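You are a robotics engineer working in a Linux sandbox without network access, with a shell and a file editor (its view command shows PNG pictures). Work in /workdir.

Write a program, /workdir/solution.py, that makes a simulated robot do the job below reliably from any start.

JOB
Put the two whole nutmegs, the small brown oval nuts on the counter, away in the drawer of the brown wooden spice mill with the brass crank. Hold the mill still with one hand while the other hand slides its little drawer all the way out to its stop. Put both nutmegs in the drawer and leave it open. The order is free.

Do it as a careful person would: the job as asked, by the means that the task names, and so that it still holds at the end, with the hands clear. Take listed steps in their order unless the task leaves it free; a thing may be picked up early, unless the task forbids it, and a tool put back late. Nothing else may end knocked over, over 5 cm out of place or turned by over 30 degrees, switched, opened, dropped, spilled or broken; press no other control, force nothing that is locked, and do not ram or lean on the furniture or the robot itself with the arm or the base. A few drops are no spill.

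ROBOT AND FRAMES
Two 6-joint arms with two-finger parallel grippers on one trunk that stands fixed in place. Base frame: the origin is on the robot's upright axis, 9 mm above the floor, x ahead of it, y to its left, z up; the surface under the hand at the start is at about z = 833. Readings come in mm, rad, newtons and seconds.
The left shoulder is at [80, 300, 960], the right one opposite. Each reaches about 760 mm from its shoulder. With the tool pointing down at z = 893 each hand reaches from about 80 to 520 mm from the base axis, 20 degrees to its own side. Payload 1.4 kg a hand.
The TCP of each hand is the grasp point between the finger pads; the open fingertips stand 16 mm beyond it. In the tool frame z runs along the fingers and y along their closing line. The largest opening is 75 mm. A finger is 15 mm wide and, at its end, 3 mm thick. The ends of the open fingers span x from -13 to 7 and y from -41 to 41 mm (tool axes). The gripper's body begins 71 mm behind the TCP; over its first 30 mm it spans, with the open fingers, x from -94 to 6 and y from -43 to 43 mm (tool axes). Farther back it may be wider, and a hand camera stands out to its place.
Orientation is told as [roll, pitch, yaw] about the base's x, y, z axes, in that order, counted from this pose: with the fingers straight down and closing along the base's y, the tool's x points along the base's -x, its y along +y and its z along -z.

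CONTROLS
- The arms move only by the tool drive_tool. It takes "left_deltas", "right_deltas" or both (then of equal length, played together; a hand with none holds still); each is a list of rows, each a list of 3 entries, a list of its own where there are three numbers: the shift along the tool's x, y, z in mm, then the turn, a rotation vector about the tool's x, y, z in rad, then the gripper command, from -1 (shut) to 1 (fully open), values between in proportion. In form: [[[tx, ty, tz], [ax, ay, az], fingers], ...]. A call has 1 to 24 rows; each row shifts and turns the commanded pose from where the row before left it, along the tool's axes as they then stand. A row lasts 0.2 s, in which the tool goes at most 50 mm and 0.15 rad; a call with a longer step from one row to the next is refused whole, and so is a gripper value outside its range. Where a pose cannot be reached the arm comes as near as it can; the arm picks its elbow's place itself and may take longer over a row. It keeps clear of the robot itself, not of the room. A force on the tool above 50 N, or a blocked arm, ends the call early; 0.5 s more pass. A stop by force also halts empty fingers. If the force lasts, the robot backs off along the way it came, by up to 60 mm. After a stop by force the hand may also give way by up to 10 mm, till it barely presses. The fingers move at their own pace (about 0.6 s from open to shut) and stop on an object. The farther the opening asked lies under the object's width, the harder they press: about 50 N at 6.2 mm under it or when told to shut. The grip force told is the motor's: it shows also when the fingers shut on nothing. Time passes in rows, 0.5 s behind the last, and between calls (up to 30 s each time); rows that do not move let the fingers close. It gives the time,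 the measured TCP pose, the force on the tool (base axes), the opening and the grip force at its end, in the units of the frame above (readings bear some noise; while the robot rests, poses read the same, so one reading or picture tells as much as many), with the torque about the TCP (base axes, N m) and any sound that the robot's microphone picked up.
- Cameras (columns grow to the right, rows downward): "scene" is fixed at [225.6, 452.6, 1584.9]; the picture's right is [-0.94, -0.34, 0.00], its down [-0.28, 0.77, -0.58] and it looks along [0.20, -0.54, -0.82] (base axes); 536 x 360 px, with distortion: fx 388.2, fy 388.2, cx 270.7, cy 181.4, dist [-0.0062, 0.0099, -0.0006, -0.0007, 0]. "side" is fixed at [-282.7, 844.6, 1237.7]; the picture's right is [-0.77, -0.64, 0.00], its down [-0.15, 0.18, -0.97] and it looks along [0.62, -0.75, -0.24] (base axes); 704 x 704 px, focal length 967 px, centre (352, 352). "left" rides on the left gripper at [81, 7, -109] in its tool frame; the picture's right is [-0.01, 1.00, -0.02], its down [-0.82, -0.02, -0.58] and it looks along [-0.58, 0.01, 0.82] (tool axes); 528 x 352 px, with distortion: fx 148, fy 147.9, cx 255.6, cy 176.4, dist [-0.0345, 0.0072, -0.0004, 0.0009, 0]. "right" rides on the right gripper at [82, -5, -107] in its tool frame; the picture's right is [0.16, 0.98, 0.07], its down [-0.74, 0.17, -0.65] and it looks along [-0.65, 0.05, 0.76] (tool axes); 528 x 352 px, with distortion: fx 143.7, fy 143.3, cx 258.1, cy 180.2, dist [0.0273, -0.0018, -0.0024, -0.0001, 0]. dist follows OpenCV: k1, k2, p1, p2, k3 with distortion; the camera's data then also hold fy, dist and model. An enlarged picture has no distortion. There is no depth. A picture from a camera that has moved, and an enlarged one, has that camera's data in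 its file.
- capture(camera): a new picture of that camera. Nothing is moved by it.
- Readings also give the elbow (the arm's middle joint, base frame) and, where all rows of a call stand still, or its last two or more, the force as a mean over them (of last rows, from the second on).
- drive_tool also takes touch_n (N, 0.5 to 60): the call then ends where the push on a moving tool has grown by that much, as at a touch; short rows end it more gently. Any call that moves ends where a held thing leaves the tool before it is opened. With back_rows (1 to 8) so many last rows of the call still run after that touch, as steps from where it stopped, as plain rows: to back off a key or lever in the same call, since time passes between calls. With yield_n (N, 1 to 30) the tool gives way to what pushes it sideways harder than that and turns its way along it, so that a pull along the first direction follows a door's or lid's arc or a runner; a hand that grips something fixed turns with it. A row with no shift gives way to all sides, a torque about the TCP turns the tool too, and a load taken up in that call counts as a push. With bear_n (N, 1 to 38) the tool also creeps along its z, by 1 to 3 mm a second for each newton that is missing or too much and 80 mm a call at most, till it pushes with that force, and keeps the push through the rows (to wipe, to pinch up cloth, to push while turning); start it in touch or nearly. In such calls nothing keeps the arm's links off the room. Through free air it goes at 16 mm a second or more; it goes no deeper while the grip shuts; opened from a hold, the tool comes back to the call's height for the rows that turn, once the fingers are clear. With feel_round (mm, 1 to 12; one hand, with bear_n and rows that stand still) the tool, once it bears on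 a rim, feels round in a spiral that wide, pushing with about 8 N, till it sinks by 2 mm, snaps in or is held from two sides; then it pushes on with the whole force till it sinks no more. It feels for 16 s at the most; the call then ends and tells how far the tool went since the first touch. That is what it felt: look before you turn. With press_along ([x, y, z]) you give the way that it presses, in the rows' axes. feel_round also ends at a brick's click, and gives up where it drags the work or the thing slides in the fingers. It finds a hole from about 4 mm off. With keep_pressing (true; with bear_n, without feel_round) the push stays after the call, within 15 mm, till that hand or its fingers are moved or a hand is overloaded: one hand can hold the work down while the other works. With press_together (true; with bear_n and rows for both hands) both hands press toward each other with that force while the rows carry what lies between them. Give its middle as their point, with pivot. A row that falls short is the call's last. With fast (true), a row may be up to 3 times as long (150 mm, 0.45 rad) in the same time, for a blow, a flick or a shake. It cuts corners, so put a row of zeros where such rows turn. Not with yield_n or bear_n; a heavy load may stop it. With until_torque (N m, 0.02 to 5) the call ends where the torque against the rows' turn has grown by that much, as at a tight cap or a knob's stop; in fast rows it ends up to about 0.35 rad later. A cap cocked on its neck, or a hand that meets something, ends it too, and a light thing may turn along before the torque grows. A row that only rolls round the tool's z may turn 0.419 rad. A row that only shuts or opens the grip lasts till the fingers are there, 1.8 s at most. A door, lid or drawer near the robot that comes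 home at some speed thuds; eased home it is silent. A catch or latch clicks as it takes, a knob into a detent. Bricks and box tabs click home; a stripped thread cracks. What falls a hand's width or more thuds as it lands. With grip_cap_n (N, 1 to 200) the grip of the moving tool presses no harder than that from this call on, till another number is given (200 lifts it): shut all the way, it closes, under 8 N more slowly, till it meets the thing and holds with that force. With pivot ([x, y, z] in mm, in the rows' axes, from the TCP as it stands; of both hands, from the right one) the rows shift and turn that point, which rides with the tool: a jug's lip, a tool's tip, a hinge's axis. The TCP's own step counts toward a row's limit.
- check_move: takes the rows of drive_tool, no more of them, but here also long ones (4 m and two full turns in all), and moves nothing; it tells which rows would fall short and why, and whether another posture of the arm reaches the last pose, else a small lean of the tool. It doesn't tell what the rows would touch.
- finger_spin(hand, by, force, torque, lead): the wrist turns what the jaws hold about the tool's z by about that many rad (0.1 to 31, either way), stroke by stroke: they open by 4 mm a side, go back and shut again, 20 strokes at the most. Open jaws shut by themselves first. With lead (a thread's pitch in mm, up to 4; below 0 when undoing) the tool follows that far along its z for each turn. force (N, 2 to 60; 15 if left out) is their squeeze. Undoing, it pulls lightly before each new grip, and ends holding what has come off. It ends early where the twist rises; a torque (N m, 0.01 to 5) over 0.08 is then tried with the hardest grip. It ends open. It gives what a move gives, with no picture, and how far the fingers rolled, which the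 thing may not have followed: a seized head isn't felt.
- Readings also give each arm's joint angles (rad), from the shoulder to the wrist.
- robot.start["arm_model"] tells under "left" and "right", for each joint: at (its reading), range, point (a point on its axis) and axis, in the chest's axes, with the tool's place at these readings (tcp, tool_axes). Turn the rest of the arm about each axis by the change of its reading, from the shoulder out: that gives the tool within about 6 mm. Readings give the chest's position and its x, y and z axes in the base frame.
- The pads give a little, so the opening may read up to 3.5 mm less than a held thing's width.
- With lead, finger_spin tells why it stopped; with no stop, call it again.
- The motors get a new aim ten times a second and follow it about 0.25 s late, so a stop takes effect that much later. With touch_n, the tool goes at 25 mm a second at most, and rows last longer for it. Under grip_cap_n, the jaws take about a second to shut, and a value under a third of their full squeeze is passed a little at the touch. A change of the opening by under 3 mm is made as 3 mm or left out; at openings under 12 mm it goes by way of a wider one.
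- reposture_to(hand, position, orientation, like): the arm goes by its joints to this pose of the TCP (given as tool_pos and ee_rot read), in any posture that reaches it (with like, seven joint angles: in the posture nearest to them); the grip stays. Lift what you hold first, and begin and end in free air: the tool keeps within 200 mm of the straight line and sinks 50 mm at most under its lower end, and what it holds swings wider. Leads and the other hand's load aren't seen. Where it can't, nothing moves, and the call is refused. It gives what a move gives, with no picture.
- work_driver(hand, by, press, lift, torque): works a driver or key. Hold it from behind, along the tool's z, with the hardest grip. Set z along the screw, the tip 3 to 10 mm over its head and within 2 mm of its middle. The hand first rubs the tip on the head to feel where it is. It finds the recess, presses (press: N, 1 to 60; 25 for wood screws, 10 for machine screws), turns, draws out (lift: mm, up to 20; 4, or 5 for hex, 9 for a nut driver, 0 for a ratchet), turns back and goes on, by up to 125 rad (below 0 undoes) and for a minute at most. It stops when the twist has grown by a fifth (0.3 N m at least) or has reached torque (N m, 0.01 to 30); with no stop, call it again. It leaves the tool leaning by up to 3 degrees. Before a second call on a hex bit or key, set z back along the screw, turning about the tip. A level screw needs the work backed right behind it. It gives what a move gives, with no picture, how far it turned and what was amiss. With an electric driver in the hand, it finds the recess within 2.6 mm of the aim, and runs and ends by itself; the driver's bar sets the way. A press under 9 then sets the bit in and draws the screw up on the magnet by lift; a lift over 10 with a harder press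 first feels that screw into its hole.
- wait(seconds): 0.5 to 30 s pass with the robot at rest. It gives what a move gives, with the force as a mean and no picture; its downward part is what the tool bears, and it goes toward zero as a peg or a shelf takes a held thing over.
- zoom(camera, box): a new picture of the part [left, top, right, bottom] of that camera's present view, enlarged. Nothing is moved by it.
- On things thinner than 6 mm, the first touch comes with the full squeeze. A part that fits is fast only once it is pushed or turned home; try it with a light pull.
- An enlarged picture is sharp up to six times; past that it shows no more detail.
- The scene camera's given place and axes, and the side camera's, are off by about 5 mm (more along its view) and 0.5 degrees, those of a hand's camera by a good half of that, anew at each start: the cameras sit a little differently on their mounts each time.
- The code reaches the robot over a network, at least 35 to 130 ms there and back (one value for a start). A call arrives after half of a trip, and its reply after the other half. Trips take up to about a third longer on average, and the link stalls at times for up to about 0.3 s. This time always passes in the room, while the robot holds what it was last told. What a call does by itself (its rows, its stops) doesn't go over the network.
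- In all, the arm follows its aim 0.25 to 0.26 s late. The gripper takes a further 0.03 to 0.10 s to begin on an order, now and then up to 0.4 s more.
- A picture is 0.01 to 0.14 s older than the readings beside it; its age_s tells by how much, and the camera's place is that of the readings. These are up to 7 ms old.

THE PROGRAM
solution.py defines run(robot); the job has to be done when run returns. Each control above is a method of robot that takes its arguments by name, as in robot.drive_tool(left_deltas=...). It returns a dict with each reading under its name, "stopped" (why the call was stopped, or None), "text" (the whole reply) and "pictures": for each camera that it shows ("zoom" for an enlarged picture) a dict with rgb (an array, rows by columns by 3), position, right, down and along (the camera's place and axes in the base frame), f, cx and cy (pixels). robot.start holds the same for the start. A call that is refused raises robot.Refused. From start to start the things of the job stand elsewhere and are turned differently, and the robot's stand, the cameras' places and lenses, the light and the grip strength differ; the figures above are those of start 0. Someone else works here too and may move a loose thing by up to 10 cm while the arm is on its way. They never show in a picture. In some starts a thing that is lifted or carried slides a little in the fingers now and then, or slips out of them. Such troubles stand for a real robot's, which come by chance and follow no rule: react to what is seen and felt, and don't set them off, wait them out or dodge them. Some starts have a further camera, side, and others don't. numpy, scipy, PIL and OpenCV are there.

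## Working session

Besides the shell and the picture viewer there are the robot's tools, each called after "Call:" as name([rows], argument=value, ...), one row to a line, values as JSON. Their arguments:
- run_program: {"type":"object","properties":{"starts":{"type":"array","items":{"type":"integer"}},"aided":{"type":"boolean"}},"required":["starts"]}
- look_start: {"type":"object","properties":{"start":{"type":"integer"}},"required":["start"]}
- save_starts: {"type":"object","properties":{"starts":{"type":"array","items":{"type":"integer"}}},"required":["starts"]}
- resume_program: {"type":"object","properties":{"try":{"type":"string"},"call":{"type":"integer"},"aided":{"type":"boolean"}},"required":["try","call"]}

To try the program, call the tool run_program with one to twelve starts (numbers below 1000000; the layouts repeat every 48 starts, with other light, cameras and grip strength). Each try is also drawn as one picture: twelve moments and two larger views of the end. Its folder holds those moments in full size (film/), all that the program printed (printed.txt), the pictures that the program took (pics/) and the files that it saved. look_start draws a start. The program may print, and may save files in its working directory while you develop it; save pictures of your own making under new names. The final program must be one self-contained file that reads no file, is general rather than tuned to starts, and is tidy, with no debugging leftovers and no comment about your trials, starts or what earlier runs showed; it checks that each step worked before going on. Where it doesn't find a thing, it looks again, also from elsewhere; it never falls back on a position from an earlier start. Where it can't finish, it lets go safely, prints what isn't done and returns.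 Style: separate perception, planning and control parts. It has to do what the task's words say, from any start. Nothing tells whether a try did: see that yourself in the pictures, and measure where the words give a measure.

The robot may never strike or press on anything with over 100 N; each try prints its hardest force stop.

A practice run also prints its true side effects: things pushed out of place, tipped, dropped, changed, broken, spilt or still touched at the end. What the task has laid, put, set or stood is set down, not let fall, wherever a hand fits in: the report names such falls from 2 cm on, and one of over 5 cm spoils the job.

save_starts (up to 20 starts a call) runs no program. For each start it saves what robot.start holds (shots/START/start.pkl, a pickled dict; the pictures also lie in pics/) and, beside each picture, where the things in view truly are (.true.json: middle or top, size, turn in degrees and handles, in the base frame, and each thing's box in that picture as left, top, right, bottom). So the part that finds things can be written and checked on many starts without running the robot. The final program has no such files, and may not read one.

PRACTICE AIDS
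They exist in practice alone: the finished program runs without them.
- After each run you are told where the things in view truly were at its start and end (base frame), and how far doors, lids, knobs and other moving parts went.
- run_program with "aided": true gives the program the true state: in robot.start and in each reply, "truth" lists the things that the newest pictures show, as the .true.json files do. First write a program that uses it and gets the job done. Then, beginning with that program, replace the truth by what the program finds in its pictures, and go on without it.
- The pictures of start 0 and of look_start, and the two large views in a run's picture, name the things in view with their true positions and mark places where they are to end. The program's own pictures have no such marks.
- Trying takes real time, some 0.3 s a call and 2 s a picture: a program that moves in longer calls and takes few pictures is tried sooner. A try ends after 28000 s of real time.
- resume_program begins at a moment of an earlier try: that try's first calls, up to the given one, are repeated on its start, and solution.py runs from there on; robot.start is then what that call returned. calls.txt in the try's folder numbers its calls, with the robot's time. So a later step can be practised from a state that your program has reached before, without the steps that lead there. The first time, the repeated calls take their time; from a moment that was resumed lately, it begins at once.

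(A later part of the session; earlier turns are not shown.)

```bash
cd /workdir && ls && wc -l parts/*.py
```

```text
__pycache__
dev
mk.sh
old
parts
pics
runs
shots
solution.py
start0
    22 parts/e1.py
    52 parts/e2.py
    75 parts/e3.py
    60 parts/e4.py
    26 parts/e5.py
    23 parts/e6.py
    31 parts/e7.py
   121 parts/p0_head.py
    85 parts/p1_kin.py
   166 parts/p2_shapes.py
   254 parts/p3_view.py
   275 parts/p4_world.py
   180 parts/p5_room.py
   173 parts/p6_path.py
   377 parts/p7_plan.py
   189 parts/p8_rig.py
   158 parts/p9a_look.py
   437 parts/p9b_job.py
    57 parts/x_ctl0.py
    79 parts/x_dbg.py
  2840 total
```

```bash
cd /workdir && cat parts/p9b_job.py
```

```text
MILL_WEIGHT = 9.0
HOLDING_DOWN = 10.0
FOOTING = 3.0
HARDEST_PULL = 36.0
NEARLY_OUT = TRAVEL - 7.0
NUTMEGS = 2
TRIES = 7
THOROUGH = 600


class Job:
    """Does the next thing that is missing, checks it, and after a setback lets go, looks again and goes on."""

    def __init__(self, robot):
        self.rig = Rig(robot)
        self.world, self.planner = self.rig.world, self.rig.planner
        self.look = Lookout(self.rig)
        self.home = self.aim = self.grip = None
        self.exits, self.trail = {}, []
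        self.mill_hand = self.nutmeg_hand = None
        self.slide, self.stop, self.answered = 0.0, TRAVEL, 0.0
        self.drags, self.stowed = [], []
        self.inspected = False

    # Reaching for things and leaving them

    def approach(self, hand, grasp, locate, look):
        """Bring a hand close to a grasp on a thing, looking at it again and again, and return the grasp's pose."""
        self.aim, self.inspected = locate() @ grasp.poses, False
        self.rig.travel(hand, self.planner.solve(hand, locate() @ grasp.before()), hand == self.nutmeg_hand)
        for share in (1.0, 0.5, 0.0):
            if not look(hand) and share > 0:
                raise Failure(f"the {hand} hand does not see what it reaches for")
            if gap(locate() @ grasp.poses, self.aim)[0] > 25:
                raise Failure(f"what the {hand} hand reaches for is no longer where it was")
            self.exits[hand] = locate() @ grasp.before()
            if share > 0:
                self.rig.move(hand, locate() @ grasp.before(share), within=1.0 + 3 * share ** 2)
        return locate() @ grasp.poses

    def arrive(self, hand, pose):
        miss = self.rig.move(hand, pose, 7.0, tries=2)
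        if miss > 6:
            raise Failure(f"the {hand} hand stays {miss:.0f} mm short of its aim")

    def let_go(self, hand, opening):
        """Open a hand without pushing, and back it off the way it came."""
        for stages in range(int(self.answered / 4) + 1, 0, -1):
            self.rig.relax(hand, 1 / stages)
            if self.answered:
                self.answer_pull(hand)
        self.rig.fingers(hand, opening)
        self.back_off(hand)
        self.answer_pull(hand)

    def back_off(self, hand):
        if hand in self.exits:
            self.rig.move(hand, self.exits.pop(hand), within=6.0, tries=1)

    # The mill

    def mill_grips(self):
        """The grips on the mill to choose from: the one that a hand has, or all that each hand can take."""
        if self.mill_hand:
            pose = inverse(self.world.mill().pose) @ self.world.tool(self.mill_hand)
            return {self.mill_hand: replace(self.grip, poses=pose, merit=np.zeros(()))[None]}
        grips = {hand: self.planner.grips(hand) for hand in HANDS}
        return {hand: grips[hand] for hand in HANDS if len(grips[hand])}

    def holds_mill(self):
        return 2 < self.world.width[self.mill_hand] < 12

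    def take_mill(self, haul):
        """Grip the mill by its hopper, unless it is held already, and carry it as planned."""
        hand = haul.hand
        if not self.mill_hand:
            self.rig.opening[hand] = haul.grip.width
            self.arrive(hand, self.approach(hand, haul.grip, lambda: self.world.mill().pose, self.look.mill))
            self.home = place_of(self.world.mill().pose) if self.home is None else self.home
            self.mill_hand, self.grip = hand, haul.grip
            self.rig.fingers(hand, 0.0, grip_cap_n=200)
            self.world.jolted(2.5)
            if not self.holds_mill():
                raise Failure("the hopper's wall is not between the fingers")
            self.look.mill(hand)
        if len(haul.places) > 1:
            self.carry_mill(haul.places)

    def place_mill(self, pose, within):
        """Move the carried mill straight to a pose."""
        hand = self.mill_hand
        miss = self.rig.move(hand, pose @ inverse(self.world.mill().pose) @ self.world.tool(hand), 6.0, within)
        if not self.holds_mill():
            raise Failure("the mill slipped out of the fingers")
        return miss

    def lift_mill(self, lift):
        hand, mill = self.mill_hand, self.world.mill()
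        if not self.world.carrier:
            if self.rig.load[hand].any():
                self.rig.relax(hand)
            self.world.lifted(hand)
            self.trail = []
            self.rig.push(hand, MILL_WEIGHT * mill.scale ** 3 * UP, mill.world([0, 0, 60]))
        for _ in range(2):
            self.place_mill(self.planner.pose_at(place_of(mill.pose), lift), 5.0)
            self.world.jolted(3.5)
            self.look.mill(hand, *self.look.fixed)

    def carry_mill(self, places):
        """Lift the mill, take it through these places, and set it down if the counter is under the last."""
        hand, line = self.mill_hand, fill_in(places, PLACE_LEVERS, 5.0)
        lift = LIFT if self.planner.borne(line).all() else HIGH_LIFT
        self.lift_mill(lift)
        for stretch in np.array_split(line, len(line) // 14 + 1):
            poses = self.planner.pose_at(stretch, lift)
            self.trail += list(stretch)
            self.rig.trace(hand, poses @ inverse(self.world.mill().pose) @ self.world.tool(hand), 10.0)
            if self.place_mill(poses[-1], 6.0) > 30:
                raise Failure("the mill was held up on its way")
        self.look.mill(hand, *self.look.fixed)
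        if self.planner.borne(places[-1]):
            self.set_mill_down(places[-1])

    def set_mill_down(self, place):
        for lift in (10.0, 0.0):
            self.place_mill(self.planner.pose_at(place, lift), 3.0)
        for share in (0.5, 1.0, 1.0):
            self.rig.relax(self.mill_hand, share)
        self.world.landed(5.0)
        self.look.mill(self.mill_hand, *self.look.fixed)

    def release_mill(self):
        hand, self.mill_hand = self.mill_hand, None
        self.exits[hand] = shifted(self.world.tool(hand), self.world.mill().pose[:3, :3] @ self.grip.backs)
        self.let_go(hand, self.grip.width)
        self.world.jolted(3.0)
        self.look.mill(hand)
        self.look.rest(hand)

    def park_mill(self, nutmegs=()):
        """Bring the mill to where these nutmegs can be put in, or home if there are none, and let go of it."""
        home = place_of(self.world.mill().pose) if self.home is None else self.home
        try:
            haul = self.planner.parking(self.mill_grips(), home, nutmegs)
        except Failure:
            if not self.world.carrier:
                raise
            way = np.array([place_of(self.world.mill().pose)] * 2 + self.trail[::-1])
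            way[:, 2] = np.unwrap(way[:, 2])
            haul = Haul(self.mill_hand, self.grip, list(way))
        self.take_mill(haul)
        self.release_mill()

    def leave_mill(self):
        """Let go of the mill; if it was carried off, set it down where it is needed next."""
        if self.world.carrier or not self.mill_at_home():
            self.park_mill(self.planner.nutmegs if self.drawer_open() else ())
        else:
            self.release_mill()

    def mill_at_home(self):
        away = offset(place_of(self.world.mill().pose), self.home) if self.home is not None else np.zeros(3)
        return norm(away[:2]) < 40 and abs(away[2]) < np.radians(22)

    # The drawer

    def drawer_pose(self):
        mill = self.world.mill()
        return mill.pose @ frame(position=[mill.slide * mill.scale, 0, 0])

    def drawer_open(self):
        """Whether the drawer is at its stop; between the two nutmegs a little less will do."""
        return self.slide > self.stop - (5.0 if len(self.stowed) == 1 else 1.8)

    def answer_pull(self, hand):
        """Let the holding hand push against the pull of this one, so that the mill stays where it is."""
        outward = self.world.mill().pose[:3, 0]
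        borne = 0.0 if self.world.carrier else FOOTING
        pull = max(self.rig.force(hand) @ outward - borne, 0.0) if hand in self.exits else 0.0
        if abs(pull - self.answered) > 1.2 or pull == 0 < self.answered:
            self.rig.push(other(hand), (self.answered - pull) * outward, self.world.mill().world(KNOB))
            self.answered = pull

    def pull_to_stop(self, hand, back):
        """Pull the held knob till it bears clearly more than it took to slide; the more, the less it is seen to be out."""
        world, rig = self.world, self.rig
        posture = world.mill().pose[:3, :3].T @ world.tool(hand)[:3, :3]
        gained = 0.0
        for _ in range(24):
            mill, before = world.mill(), world.tool(hand) - world.tool(other(hand))
            axes, give = mill.pose[:3, :3], rig.give(hand, mill.pose[:3, 0])
            if not 14 < world.width[hand] / mill.scale < 25:
                raise Failure("the drawer's knob is not between the fingers")
            wanted = max(0.9 * (TRAVEL - mill.slide) * mill.scale, 1.2 * give)
            step = np.clip(min(wanted, 3.5 * give + 2 * gained), 5.0, 28.0)
            rig.glide(hand, frame(axes @ posture, world.tool(hand)[:3, 3] + step * axes[:, 0]), 6.0)
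            pull = rig.force(hand) @ axes[:, 0]
            self.answer_pull(hand)
            self.exits[hand] = shifted(world.tool(hand), axes @ back)
            gained = (world.tool(hand) - world.tool(other(hand)) - before)[:3, 3] @ axes[:, 0]
            world.reset("works", [min(mill.slide + gained / mill.scale, TRAVEL), mill.crank], [2.0, 0.06])
            world.jolted(1.0 + step / 14)
            self.look.drawer(hand, *self.look.fixed)
            short = max(TRAVEL - 2.5 - world.mill().slide, 0.0)
            if gained > 8 and short > 0:
                self.drags.append(pull)
            elif pull > min(1.2 * np.median(self.drags or [3.0]) + 2.0 + short, HARDEST_PULL):
                return

    def pull_drawer(self, hand):
        """Hold the mill down, take the knob with this hand, pull the drawer out and let go of it."""
        world, rig = self.world, self.rig
        pulls = self.planner.pull(hand, world.mill(), world.balls(other(hand)), THOROUGH)
        if not len(pulls):
            raise Failure("the drawer's knob cannot be reached")
        if not world.carrier and not rig.load[self.mill_hand].any():
            rig.push(self.mill_hand, -HOLDING_DOWN * UP, world.tool(self.mill_hand)[:3, 3])
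            world.jolted(2.0)
        rig.opening[hand] = pulls.width
        self.arrive(hand, self.approach(hand, pulls[0], self.drawer_pose, self.look.mill))
        rig.fingers(hand, 0.0, grip_cap_n=200)
        self.pull_to_stop(hand, pulls.backs[0])
        self.let_go(hand, pulls.width)
        world.jolted(2.0)
        self.look.mill(hand)
        self.look.rest(hand)
        self.slide = self.look.drawer()
        self.stop = max(self.slide, NEARLY_OUT + 3.5)

    def open_drawer(self):
        haul = self.planner.opening(self.mill_grips())
        errand = self.planner.clearing() if len(haul.places) == 1 and not self.mill_hand else None
        if errand:
            self.move_nutmeg(*errand)
            return
        self.take_mill(haul)
        puller = other(haul.hand)
        if not len(self.planner.pull(puller, self.world.mill(), self.world.balls(haul.hand), THOROUGH)):
            self.take_mill(self.planner.opening(self.mill_grips()))
        self.pull_drawer(puller)
        if not self.drawer_open():
            raise Failure("the drawer is not out to its stop")

    # The nutmegs

    def holds_nutmeg(self, hand):
        return 11 < self.world.width[hand] / self.world.mill().scale < 26

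    def pick_nutmeg(self, hand, nutmeg):
        """Come down round a nutmeg till the fingertips feel the counter, centre them on it, and lift it."""
        world, rig = self.world, self.rig

        def locate():
            return frame(position=world.nutmeg())

        world.reset("nutmeg", [*nutmeg[:2], NUTMEG * world.mill().scale], [8.0, 8.0, 0.6])
        self.look.nutmeg("scene")
        grasps = self.planner.pick(hand, world.nutmeg(), count=THOROUGH)
        if not len(grasps):
            raise Failure("the nutmeg cannot be reached")
        rig.opening[hand] = grasps.width
        if rig.touch_down(hand, self.approach(hand, grasps[0], locate, self.look.nutmeg)):
            rig.relax(hand, 0.6)
            world.feel_counter(hand)
        self.look.nutmeg(hand)
        miss = (locate() @ grasps.poses[0] - world.tool(hand))[:3, 3]
        target = shifted(world.tool(hand), [*miss[:2], max(miss[2], 0.0)])
        if gap(world.tool(hand), target)[0] > 3:
            rig.relax(hand)
            rig.move(hand, shifted(target, 5 * UP), within=2.0)
            rig.move(hand, shifted(target, -UP), within=2.0, tries=1)
        lower_finger_rise = (grasps.width / 2 - NUTMEG * world.mill().scale) * abs(target[2, 1])
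        if lower_finger_rise > 1.5:
            rig.glide(hand, shifted(world.tool(hand), -(lower_finger_rise + 2) * UP), 6.0)
        rig.fingers(hand, 0.0, grip_cap_n=20)
        self.back_off(hand)
        if not self.holds_nutmeg(hand):
            raise Failure("the nutmeg is not between the fingers")
        self.nutmeg_hand = hand
        self.planner.nutmegs.pop()

    def bring_nutmeg(self, grasps, locate, look):
        """Lower the held nutmeg, without force, to the best of these grasps, and tell where it has got to."""
        hand = self.nutmeg_hand

        def still_held():
            if not self.holds_nutmeg(hand):
                raise Failure("the nutmeg slipped out of the fingers")
            return True

        if not len(grasps):
            raise Failure("there is no way to set the nutmeg down")
        pose = self.approach(hand, grasps[0], locate, lambda _: still_held() and look(hand))
        self.rig.glide(hand, pose, 6.0)
        still_held()
        return apply(self.world.tool(hand), IN_HAND)

    def release_nutmeg(self):
        hand, self.nutmeg_hand = self.nutmeg_hand, None
        self.let_go(hand, max(self.world.width[hand], 19 * self.world.mill().scale) + 9)

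    def lay_nutmeg(self, spot=None):
        """Lay the held nutmeg on a spot of the counter, or on a free one near by."""
        hand = self.nutmeg_hand
        if spot is None:
            below = np.append(self.world.tool(hand)[:2, 3], self.world.nutmeg()[2])
            spot = self.planner.handover(below, [hand])[1]
        place = self.bring_nutmeg(self.planner.pick(hand, spot), lambda: frame(position=spot + UP), lambda _: True)
        self.release_nutmeg()
        self.planner.nutmegs.append(np.append(place[:2], spot[2]))
        self.look.rest(hand)

    def put_nutmeg_in(self):
        hand = self.nutmeg_hand
        drops = self.planner.drop(hand, self.world.mill(), self.stowed, THOROUGH)
        place = self.bring_nutmeg(drops, lambda: self.world.mill().pose, self.look.mill)
        mill = self.world.mill()
        out, aside, height = mill.local(place)
        if not (58 < out < mill.slide + 38 and abs(aside) < 26 and height < 60):
            raise Failure("the nutmeg is not over the drawer")
        self.stowed.append(mill.scale * mill.local(place))
        self.release_nutmeg()
        self.look.rest(hand)
        self.slide = self.look.drawer()

    def move_nutmeg(self, nutmeg, hand, spot):
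        """Take a nutmeg to a spot on the counter, or to the drawer if there is none."""
        self.pick_nutmeg(hand, nutmeg)
        if spot is None:
            self.put_nutmeg_in()
        else:
            self.lay_nutmeg(spot)

    def free_hand(self):
        """Put the held nutmeg into the drawer if that can be done, else back on the counter."""
        if self.drawer_open() and len(self.planner.drop(self.nutmeg_hand, self.world.mill())):
            self.put_nutmeg_in()
        else:
            self.lay_nutmeg()

    def stow_nutmeg(self):
        """Put a nutmeg into the drawer, or bring it and the drawer within one hand's reach."""
        if not self.planner.nutmegs:
            raise Failure("no further nutmeg is to be seen")
        errand = self.planner.errand()
        if errand is None and self.planner.free_picks(self.planner.nutmegs):
            self.park_mill(self.planner.nutmegs)
            errand = self.planner.errand()
        if errand is None:
            raise Failure("no hand can take a nutmeg to the drawer")
        self.move_nutmeg(*errand)

    # The whole

    def explore(self):
        self.look.find_mill()
        self.look.survey(NUTMEGS)
        self.slide = self.look.drawer()
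        self.planner.prepare()

    def inspect(self):
        """With the hands drawn in, see that the drawer is still out and that no nutmeg has landed beside it."""
        self.look.rest(*HANDS)
        self.look.refind_mill()
        self.slide = self.look.drawer()
        self.planner.nutmegs = self.look.strays()[:len(self.stowed)]
        del self.stowed[len(self.stowed) - len(self.planner.nutmegs):]
        self.inspected = True

    def job_steps(self):
        """The aims in their order: whether each is reached, the step towards it, and what is wrong till then."""
        return [(self.planner.rims is not None, self.explore, "the mill and the nutmegs were not found"),
                (not self.nutmeg_hand, self.free_hand, "a nutmeg is still in a hand"),
                (self.drawer_open(), self.open_drawer, "the drawer is not out to its stop"),
                (not self.mill_hand, self.leave_mill, "the mill is still in a hand"),
                (len(self.stowed) == NUTMEGS, self.stow_nutmeg, f"only {len(self.stowed)} of the nutmegs went in"),
                (self.mill_at_home(), self.park_mill, "the mill is not back in its place"),
                (self.inspected, self.inspect, "the result was not checked")]

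    def closing_steps(self):
        """The aims of leaving all things safe, whether or not the job is done."""
        return [(not self.nutmeg_hand, self.lay_nutmeg, ""), (not self.mill_hand, self.leave_mill, ""),
                (self.mill_at_home(), self.park_mill, "")]

    def recover(self, keep_mill):
        """After a setback: see what the hands still hold, draw the free ones in, and look at everything again."""
        world = self.world
        self.rig.settle()
        self.planner.failed += [] if self.aim is None else [self.aim]
        self.aim = None
        if self.nutmeg_hand and not self.holds_nutmeg(self.nutmeg_hand):
            self.nutmeg_hand = None
        if world.carrier and not self.holds_mill():
            world.landed(20.0)
        for hand in set(self.exits) - {self.mill_hand}:
            opening = max(world.width[hand] + 10, self.rig.opening[hand])
            self.let_go(hand, 0.0 if hand == self.nutmeg_hand else min(opening, FULL_OPENING))
        found = self.look.refind_mill()
        self.look.rest(*(hand for hand in HANDS if hand not in (self.mill_hand, self.nutmeg_hand)))
        if self.mill_hand and not world.carrier and not (keep_mill and self.holds_mill()):
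            self.release_mill()
        if not found and not self.look.refind_mill() and not self.mill_hand:
            self.look.rest(*HANDS)
            raise Failure("the spice mill is not to be seen")
        self.slide = self.look.drawer()
        if not self.mill_hand and not self.nutmeg_hand:
            self.look.survey(NUTMEGS - len(self.stowed))

    def pursue(self, steps):
        """Take the first step whose aim is not reached, till there is none or one has gone wrong too often."""
        setbacks, unsettled = Counter(), False
        for _ in range(40):
            step = next((step for reached, step, _ in steps() if not reached), None)
            try:
                if unsettled:
                    self.recover(setbacks[step] % 2 == 1)
                    unsettled = False
                elif step is None or setbacks[step] >= TRIES:
                    return
                else:
                    step()
            except Failure as failure:
                print(f"Setback: {failure}.")
                setbacks[step] += 1
                unsettled = self.planner.rims is not None and setbacks[step] <= TRIES + 1


def run(robot):
    job = Job(robot)
    job.pursue(job.job_steps)
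    job.pursue(job.closing_steps)
    for reached, _, complaint in job.job_steps():
        if not reached:
            print(f"Not done: {complaint}.")
```

```bash
cd /workdir && cat parts/p8_rig.py parts/p9a_look.py
```

```text
# ----------------------------------------------------------------------------------------------
# Control
# ----------------------------------------------------------------------------------------------

STIFFNESS = np.array([80e3, 80e3, 80e3, 10e3, 10e3, 10e3])
FRICTION = np.array([0.004, 0.0115, 0.008, 0.007, 0.007, 0.005])


class Rig:
    """Drives the soft arms to true poses and takes pictures, keeping the world's estimate up to date."""

    def __init__(self, robot):
        self.robot = robot
        self.state = robot.start
        chest = np.array(self.state["chest position"])
        self.arms = {hand: Arm(self.state["arm_model"][hand], chest) for hand in HANDS}
        cameras = {hand: inverse(self.reading(hand)) @ View(hand, self.state["pictures"][hand]).told for hand in HANDS}
        self.world = World({hand: Body(self.arms[hand], cameras[hand]) for hand in HANDS})
        self.planner = Planner(self.world)
        self.take(self.state)
        self.command = dict(self.world.angles)
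        self.opening = dict.fromkeys(HANDS, FULL_OPENING)
        self.load = dict.fromkeys(HANDS, np.zeros(6))
        self.adrift = set(HANDS)

    def reading(self, hand):
        """The tool's pose as the motors tell it."""
        axes = Rotation.from_euler("xyz", self.state[hand + "_ee_rot"]).as_matrix() * [-1, 1, -1]
        return frame(axes, self.state[hand + "_tool_pos"])

    def call(self, control, **arguments):
        try:
            return getattr(self.robot, control)(**arguments)
        except self.robot.Refused as refusal:
            raise Failure(f"{control} was refused ({refusal})") from refusal

    def take(self, state):
        self.state = state
        for hand in HANDS:
            self.world.moved(hand, self.arms[hand].solve(self.reading(hand)), state[hand + "_width"])

    def motor_angles(self, hand, poses):
        """What the motors read when the tool truly has these poses."""
        return self.arms[hand].solve(poses @ inverse(nudge(self.world[hand, "play"]))) - self.world[hand, "joints"]

    def brace(self, hand, angles):
        """By how much the command has to lead these angles for the hand to exert its force and torque (tool axes)."""
        return self.arms[hand].rates(angles) @ self.load[hand] / STIFFNESS

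    def give(self, hand, direction):
        """By how many mm a newton along a direction moves the tool."""
        levers = self.arms[hand].rates(self.world.angles[hand])[:, :3] @ (direction @ self.world.tool(hand)[:3, :3])
        return np.sum(levers ** 2 / STIFFNESS)

    def force(self, hand):
        """The force that the tool exerts, going by how far the joints trail their command."""
        angles, doubt = self.world.angles[hand], FRICTION * STIFFNESS + 200
        levers, torques = self.arms[hand].rates(angles)[:, :3], STIFFNESS * (self.command[hand] - angles)
        return self.world.tool(hand)[:3, :3] @ np.linalg.lstsq(levers / doubt[:, None], torques / doubt, rcond=None)[0]

    def play(self, hand, commands, **options):
        """Command these joint angles, one set a row, as far as the arm can follow."""
        fingers = float(np.clip(2 * self.opening[hand] / FULL_OPENING - 1, -1, 1))
        for first in range(0, len(commands), 24):
            angles = np.array([self.command[hand], *commands[first:first + 24]])
            poses = self.arms[hand].pose(angles)
            rows = [[step[:3, 3].tolist(), turn_vector(step[:3, :3]).tolist(), fingers]
                    for step in inverse(poses[:-1]) @ poses[1:]]
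            self.take(self.call("drive_tool", **{hand + "_deltas": rows}, **options))
            self.command[hand] = angles[-1]
            if self.state["stopped"]:
                self.command, self.adrift = dict(self.world.angles), set(HANDS)
                raise Failure(self.state["stopped"])
            if "out of reach" in self.state["text"]:
                self.command[hand] = self.world.angles[hand]
                self.adrift.add(hand)
                return

    def anchor(self, hand):
        """Command the present pose anew: a move that was cut short leaves the commanded pose only roughly known."""
        self.adrift.discard(hand)
        self.load[hand] = self.load[hand] * (self.world.width[hand] > 1)
        angles = self.world.angles[hand] + self.brace(hand, self.world.angles[hand])
        pose = self.arms[hand].pose(angles)
        orientation = Rotation.from_matrix(pose[:3, :3] * [-1, 1, -1]).as_euler("xyz")
        self.take(self.call("reposture_to", hand=hand, position=pose[:3, 3].tolist(), orientation=orientation.tolist(),
                            like=self.state[hand + "_joint angles"]))
        self.command[hand] = angles

    def settle(self):
        """Let the arms come to rest, and take command of those that were stopped."""
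        self.take(self.call("wait", seconds=1.0))
        for hand in sorted(self.adrift):
            self.anchor(hand)

    def sweep(self, hand, commands, pace):
        """Run through closely spaced joint angles at up to pace mm a row, easing in and out."""
        arm = self.arms[hand]
        commands = np.vstack([self.command[hand], np.clip(commands, arm.low + [0.02, 0.02, 0.2, 0.02, 0.02, 0.02], arm.high - 0.02)])
        poses = arm.pose(commands)
        steps = inverse(poses[:-1]) @ poses[1:]
        swiftest = min(pace / 200, 0.13)
        cost = np.max([norm(steps[:, :3, 3]) / pace, norm(turn_vector(steps[:, :3, :3])) / swiftest,
                       np.abs(np.diff(commands, axis=0)).max(1) / (1.5 * swiftest)], 0)
        done = np.concatenate([[0], np.cumsum(cost + 1e-6)])
        count = int(np.ceil(done[-1])) + (2 if done[-1] > 1.5 else 0)
        speed = np.minimum(np.minimum(np.arange(count) + 1, count - np.arange(count)), 3)
        places = np.cumsum(speed) / speed.sum() * done[-1]
        self.play(hand, np.stack([np.interp(places, done, joint) for joint in commands.T], -1))

    def follow(self, hand, path, pace=35.0):
        """Run along true joint angles through free air."""
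        line = fill_in(path, JOINT_LEVERS, 5.0)[1:]
        lead = np.linspace(1, 0, len(line) + 1)[1:, None] * (self.command[hand] - self.world.angles[hand])
        self.sweep(hand, line - self.world[hand, "joints"] + lead, pace)

    def draw_back(self, hand):
        """Bring an outstretched hand level towards the trunk, out from under whatever may be above it."""
        tool, base = self.world.tool(hand), self.arms[hand].base
        if norm((tool[:3, 3] - base)[:2]) > 220:
            self.glide(hand, shifted(tool, 60 * unit((base * [1, 0.5, 0] - tool[:3, 3]) * [1, 1, 0])), 25.0)

    def travel(self, hand, goal, laden=False):
        """Take an arm round all that is in the way to true joint angles."""
        width = max(self.opening[hand], self.world.width[hand])
        if hand in self.adrift:
            self.anchor(hand)
        if norm((goal - self.world.joints(hand)) * JOINT_LEVERS) > 25:
            self.follow(hand, self.planner.way_to(hand, goal, width, laden), 20.0 if laden else 35.0)
        if np.abs(goal - self.world.joints(hand)).max() > 0.15:
            self.adrift.add(hand)
            raise Failure(f"the {hand} arm was stopped on its way")

    def trace(self, hand, poses, pace):
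        """Run through closely spaced true poses, with the command leading by what load and friction take."""
        now, angles = self.world.angles[hand], self.motor_angles(hand, poses)
        lead = self.command[hand] - now - self.brace(hand, now)
        rubbing = FRICTION * np.sign(angles - now) - np.clip(lead, -1.2 * FRICTION, 1.2 * FRICTION)
        lead = lead + 0.85 * rubbing * (1 - np.exp(-np.abs(angles - now) / 0.003))
        self.sweep(hand, angles + self.brace(hand, angles) + lead, pace)

    def glide(self, hand, target, pace=10.0):
        self.trace(hand, between(self.world.tool(hand), target, np.linspace(0, 1, 9)[1:]), pace)

    def move(self, hand, target, pace=10.0, within=1.2, tries=3):
        """Go straight to a true pose, work off what the soft joints leave, and tell how far off the tool ends."""
        self.glide(hand, target, pace)
        for _ in range(tries):
            distance, angle = gap(self.world.tool(hand), target)
            if (distance < within and angle < 0.03) or distance > 20:
                break
            self.glide(hand, between(self.world.tool(hand), target, 0.8), pace)
        return gap(self.world.tool(hand), target)[0]

    def touch_down(self, hand, target):
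        """Go to a pose and on below it until the hand comes no lower. False if it meets nothing."""
        for depth in np.arange(2.0, 23, 4):
            height = self.world.tool(hand)[2, 3]
            self.glide(hand, shifted(target, -depth * UP), 6.0)
            if self.world.tool(hand)[2, 3] > max(height - 1.3, target[2, 3] - depth + 4):
                return True
        return False

    def push(self, hand, force, point):
        """Let the hand exert a further force (N) at a point of what it holds."""
        before, tool = self.brace(hand, self.world.angles[hand]), self.world.tool(hand)
        self.load[hand] = self.load[hand] + ([force, np.cross(point - tool[:3, 3], force)] @ tool[:3, :3]).ravel()
        change = self.brace(hand, self.world.angles[hand]) - before
        self.sweep(hand, self.command[hand] + np.linspace(0, 1, 9)[1:, None] * change, 6.0)

    def relax(self, hand, share=1.0):
        """Bring the command back to where the hand is, so that it stops pushing."""
        self.load[hand] = np.zeros(6)
        change = self.world.angles[hand] - self.command[hand]
        self.sweep(hand, self.command[hand] + np.linspace(0, share, 5)[1:, None] * change, 5.0)

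    def fingers(self, hand, opening, **options):
        self.opening[hand] = opening
        self.play(hand, [self.command[hand]] * 3, **options)

    def view(self, camera, box=None):
        """A new picture, enlarged if a box is given."""
        if box is None:
            picture = self.call("capture", camera=camera)["pictures"][camera]
        else:
            picture = self.call("zoom", camera=camera, box=[int(edge) for edge in box])["pictures"]["zoom"]
        return self.world.masked(View(camera, picture))


AROUND_MILL = np.stack(grid([-80, 80], [-80, 90], [-10, 100]), -1).tolist() + [[-45, 0, 160], [0, 85, 205], [30, 40, 205]]


class Lookout:
    """Takes the pictures that the job needs and keeps the world and the planner's map up to date."""

    def __init__(self, rig):
        self.rig, self.world, self.planner = rig, rig.world, rig.planner
        self.lenses = {camera: View(camera, picture) for camera, picture in rig.state["pictures"].items()}
        self.fixed = sorted(set(self.lenses) - set(HANDS))
        for hand in HANDS:
            self.world.see_fingers(self.lenses[hand])
        for view in self.lenses.values():
            self.world.masked(view)
        self.sights, self.first_mill = [], None
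        self.eyes = []

    def close_up(self, camera, points):
        """A new picture of the part of a camera's view where these points are; None if they are out of it."""
        lens = self.lenses[camera]
        pixels = lens.project(points, self.world.camera(lens))
        low, high = np.maximum(pixels.min(0), 0), np.minimum(pixels.max(0), lens.size)
        if (high - low).min() < 20:
            return None
        return self.rig.view(camera, [*low, *high] if ((high - low) / lens.size).max() < 0.8 else None)

    def mill_view(self, camera, mill=None):
        mill = mill or self.world.mill()
        return self.close_up(camera, mill.world(AROUND_MILL + [[mill.slide + 95, side, 20] for side in (-50, 50)]))

    def lock_on(self, camera):
        """Search a camera's whole view for the mill. True if it was found."""
        view = self.rig.view(camera)
        for mill in guess_mills(view, [self.world.counter()] if self.world.counter() else COUNTER_HEIGHTS):
            zoom = self.mill_view(camera, mill)
            if zoom is None:
                continue
            turned = [replace(mill, pose=mill.pose @ frame(turn(k * np.pi / 2 * UP))) for k in range(4)]
            guess, count, share = max((self.world.supposing(one, view.pose[:3, 3]).fit_mill(zoom) for one in turned),
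                                      key=lambda fit: fit[1] * fit[2])
            if count >= 110 and share > 0.62:
                self.world.adopt(guess)
                return True
        return False

    def find_mill(self):
        """Find the mill from the start, drawing the arms in and swinging them aside if they hide it."""
        found = any(self.lock_on(camera) for camera in self.fixed)
        for hand in HANDS:
            self.rig.draw_back(hand)
        for swing in (0.0, 0.5, -0.4):
            for hand, outward in zip(HANDS, (1, -1)):
                self.rig.follow(hand, [self.world.joints(hand), DRAWN_IN + swing * outward * np.eye(6)[0]])
            if found or any(self.lock_on(camera) for camera in self.fixed + list(HANDS)):
                return
        raise Failure("the spice mill was not found")

    def mill(self, *cameras):
        """Look at the mill with each of these cameras. True if one of them shows it as believed."""
        self.world.loosen("works", [0.0, 0.03])
        return any([view is not None and self.world.see_mill(view) for view in map(self.mill_view, cameras)])

    def refind_mill(self):
        """Look at the mill with all cameras, and search for it if it has been moved. True if it was seen."""
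        cameras = self.fixed + list(HANDS)
        return self.mill(*cameras) or (not self.world.carrier and any(map(self.lock_on, cameras)))

    def drawer(self, *cameras):
        """How far the drawer is out, going by these cameras, or by all."""
        self.world.see_drawer([view for view in map(self.mill_view, cameras or self.lenses) if view])
        return min(self.world.mill().slide, TRAVEL + 0.5)

    def nutmeg(self, camera):
        """Look for the nutmeg aimed at; a hand looks farther round if it is not in its place. True if it was seen."""
        world = self.world
        others = [nutmeg for nutmeg in self.planner.nutmegs if norm(nutmeg - world.nutmeg()) > 12]
        for reach in (22.0, 140.0)[:1 + (camera in HANDS)]:
            view = self.close_up(camera, world.nutmeg() + (reach + 45) * heading(np.arange(8) * np.pi / 4))
            if view is None:
                continue
            seen = [(norm(place - world.nutmeg()), pixel)
                    for pixel, place in zip(*spot_nutmegs(view, world.mill(), world.counter()))
                    if all(norm(place - nutmeg) > min(norm(place - world.nutmeg()), 30) for nutmeg in others)]
            away, pixel = min(seen, key=lambda entry: entry[0], default=(np.inf, None))
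            if away > reach:
                away, pixel = 0.0, track_nutmeg(view, world.mill(), world.nutmeg()) if camera in HANDS else None
            if pixel is not None:
                off_sight = norm(np.cross(apply(inverse(view.pose), world.nutmeg()), view.rays(pixel)))
                world.loosen("nutmeg", np.array([1, 1, 0]) * (away if away > 14 and off_sight > 11 else 0.5))
                world.see_nutmeg(view, pixel)
                self.planner.nutmegs = others + [world.nutmeg()]
                return True
        return False

    def strays(self):
        """The nutmegs that two cameras show on the counter near the drawer."""
        mill = self.world.mill()
        below = mill.world([mill.slide + 20, 0, 0])
        views = [self.close_up(camera, below + 170 * heading(np.arange(8) * np.pi / 4)) for camera in self.lenses]
        found = agreed_nutmegs([view for view in views if view], mill, self.world.counter(), 1.0)
        return [nutmeg for nutmeg in found if norm(nutmeg - below) < 150]

    def rest(self, *hands):
        for hand in hands:
            self.rig.travel(hand, self.planner.rest(hand, self.lenses["scene"].pose[:3, 3]))

    def overview(self, camera):
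        """A camera's whole view, placed by the mill where that shows, and added to those that the map is made from."""
        self.mill(camera)
        view = self.rig.view(camera)
        self.sights.append((view, counter_marks(view, self.world.mill(), self.world.counter())))
        return view

    def overlook(self, hand, target):
        """Take a hand's camera to where it looks down on a target, and return that view."""
        self.rig.opening[hand] = 0.0
        self.rig.travel(hand, self.planner.viewpoint(hand, self.lenses[hand], target, self.eyes))
        view = self.overview(hand)
        self.eyes.append(view.pose[:3, 3])
        return view

    def chart(self, views, wanted):
        """Make the planner's map and its list of nutmegs anew."""
        for view, _ in self.sights:
            if view.camera in self.fixed:
                view.pose = self.world.camera(view)
        self.planner.nutmegs = agreed_nutmegs(views, self.world.mill(), self.world.counter())[:wanted]
        self.planner.room = Room(self.sights, self.first_mill, self.world.counter(), self.planner.nutmegs)

    def survey(self, wanted):
        """Look over the counter from several places, until so many nutmegs have been seen from near by."""
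        world, planner = self.world, self.planner
        first, views = self.first_mill is None, []
        if first:
            self.first_mill, views = world.mill(), [self.lenses[camera] for camera in self.fixed]
            self.sights = [(view, counter_marks(world.balanced(view), world.mill(), world.counter())) for view in views]
        views += [self.overview(camera) for camera in self.fixed + list(HANDS)]
        self.chart(views, wanted)
        foot = world.mill().pose[:3, 3]
        for hand in HANDS:
            if first or len(planner.nutmegs) < wanted:
                views.append(self.overlook(hand, foot))
                self.rest(hand)
                self.chart(views, wanted)
        aside = np.cross(UP, planner.room.inward)
        unseen = sorted((foot + step * aside for step in (-500, -250, 250, 500)), key=norm)
        visited = []
        for _ in range(6):
            new = [nutmeg for nutmeg in planner.nutmegs if all(norm(nutmeg - place) > 150 for place in visited)]
            if not new and (len(planner.nutmegs) == wanted or not unseen):
                break
            visited.append(new[0] if new else unseen.pop(0))
            hand = min(HANDS, key=lambda name: norm(world.bodies[name].arm.base - visited[-1]))
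            views.append(self.overlook(hand, visited[-1]))
            self.chart(views, wanted)
            self.rest(hand)
```

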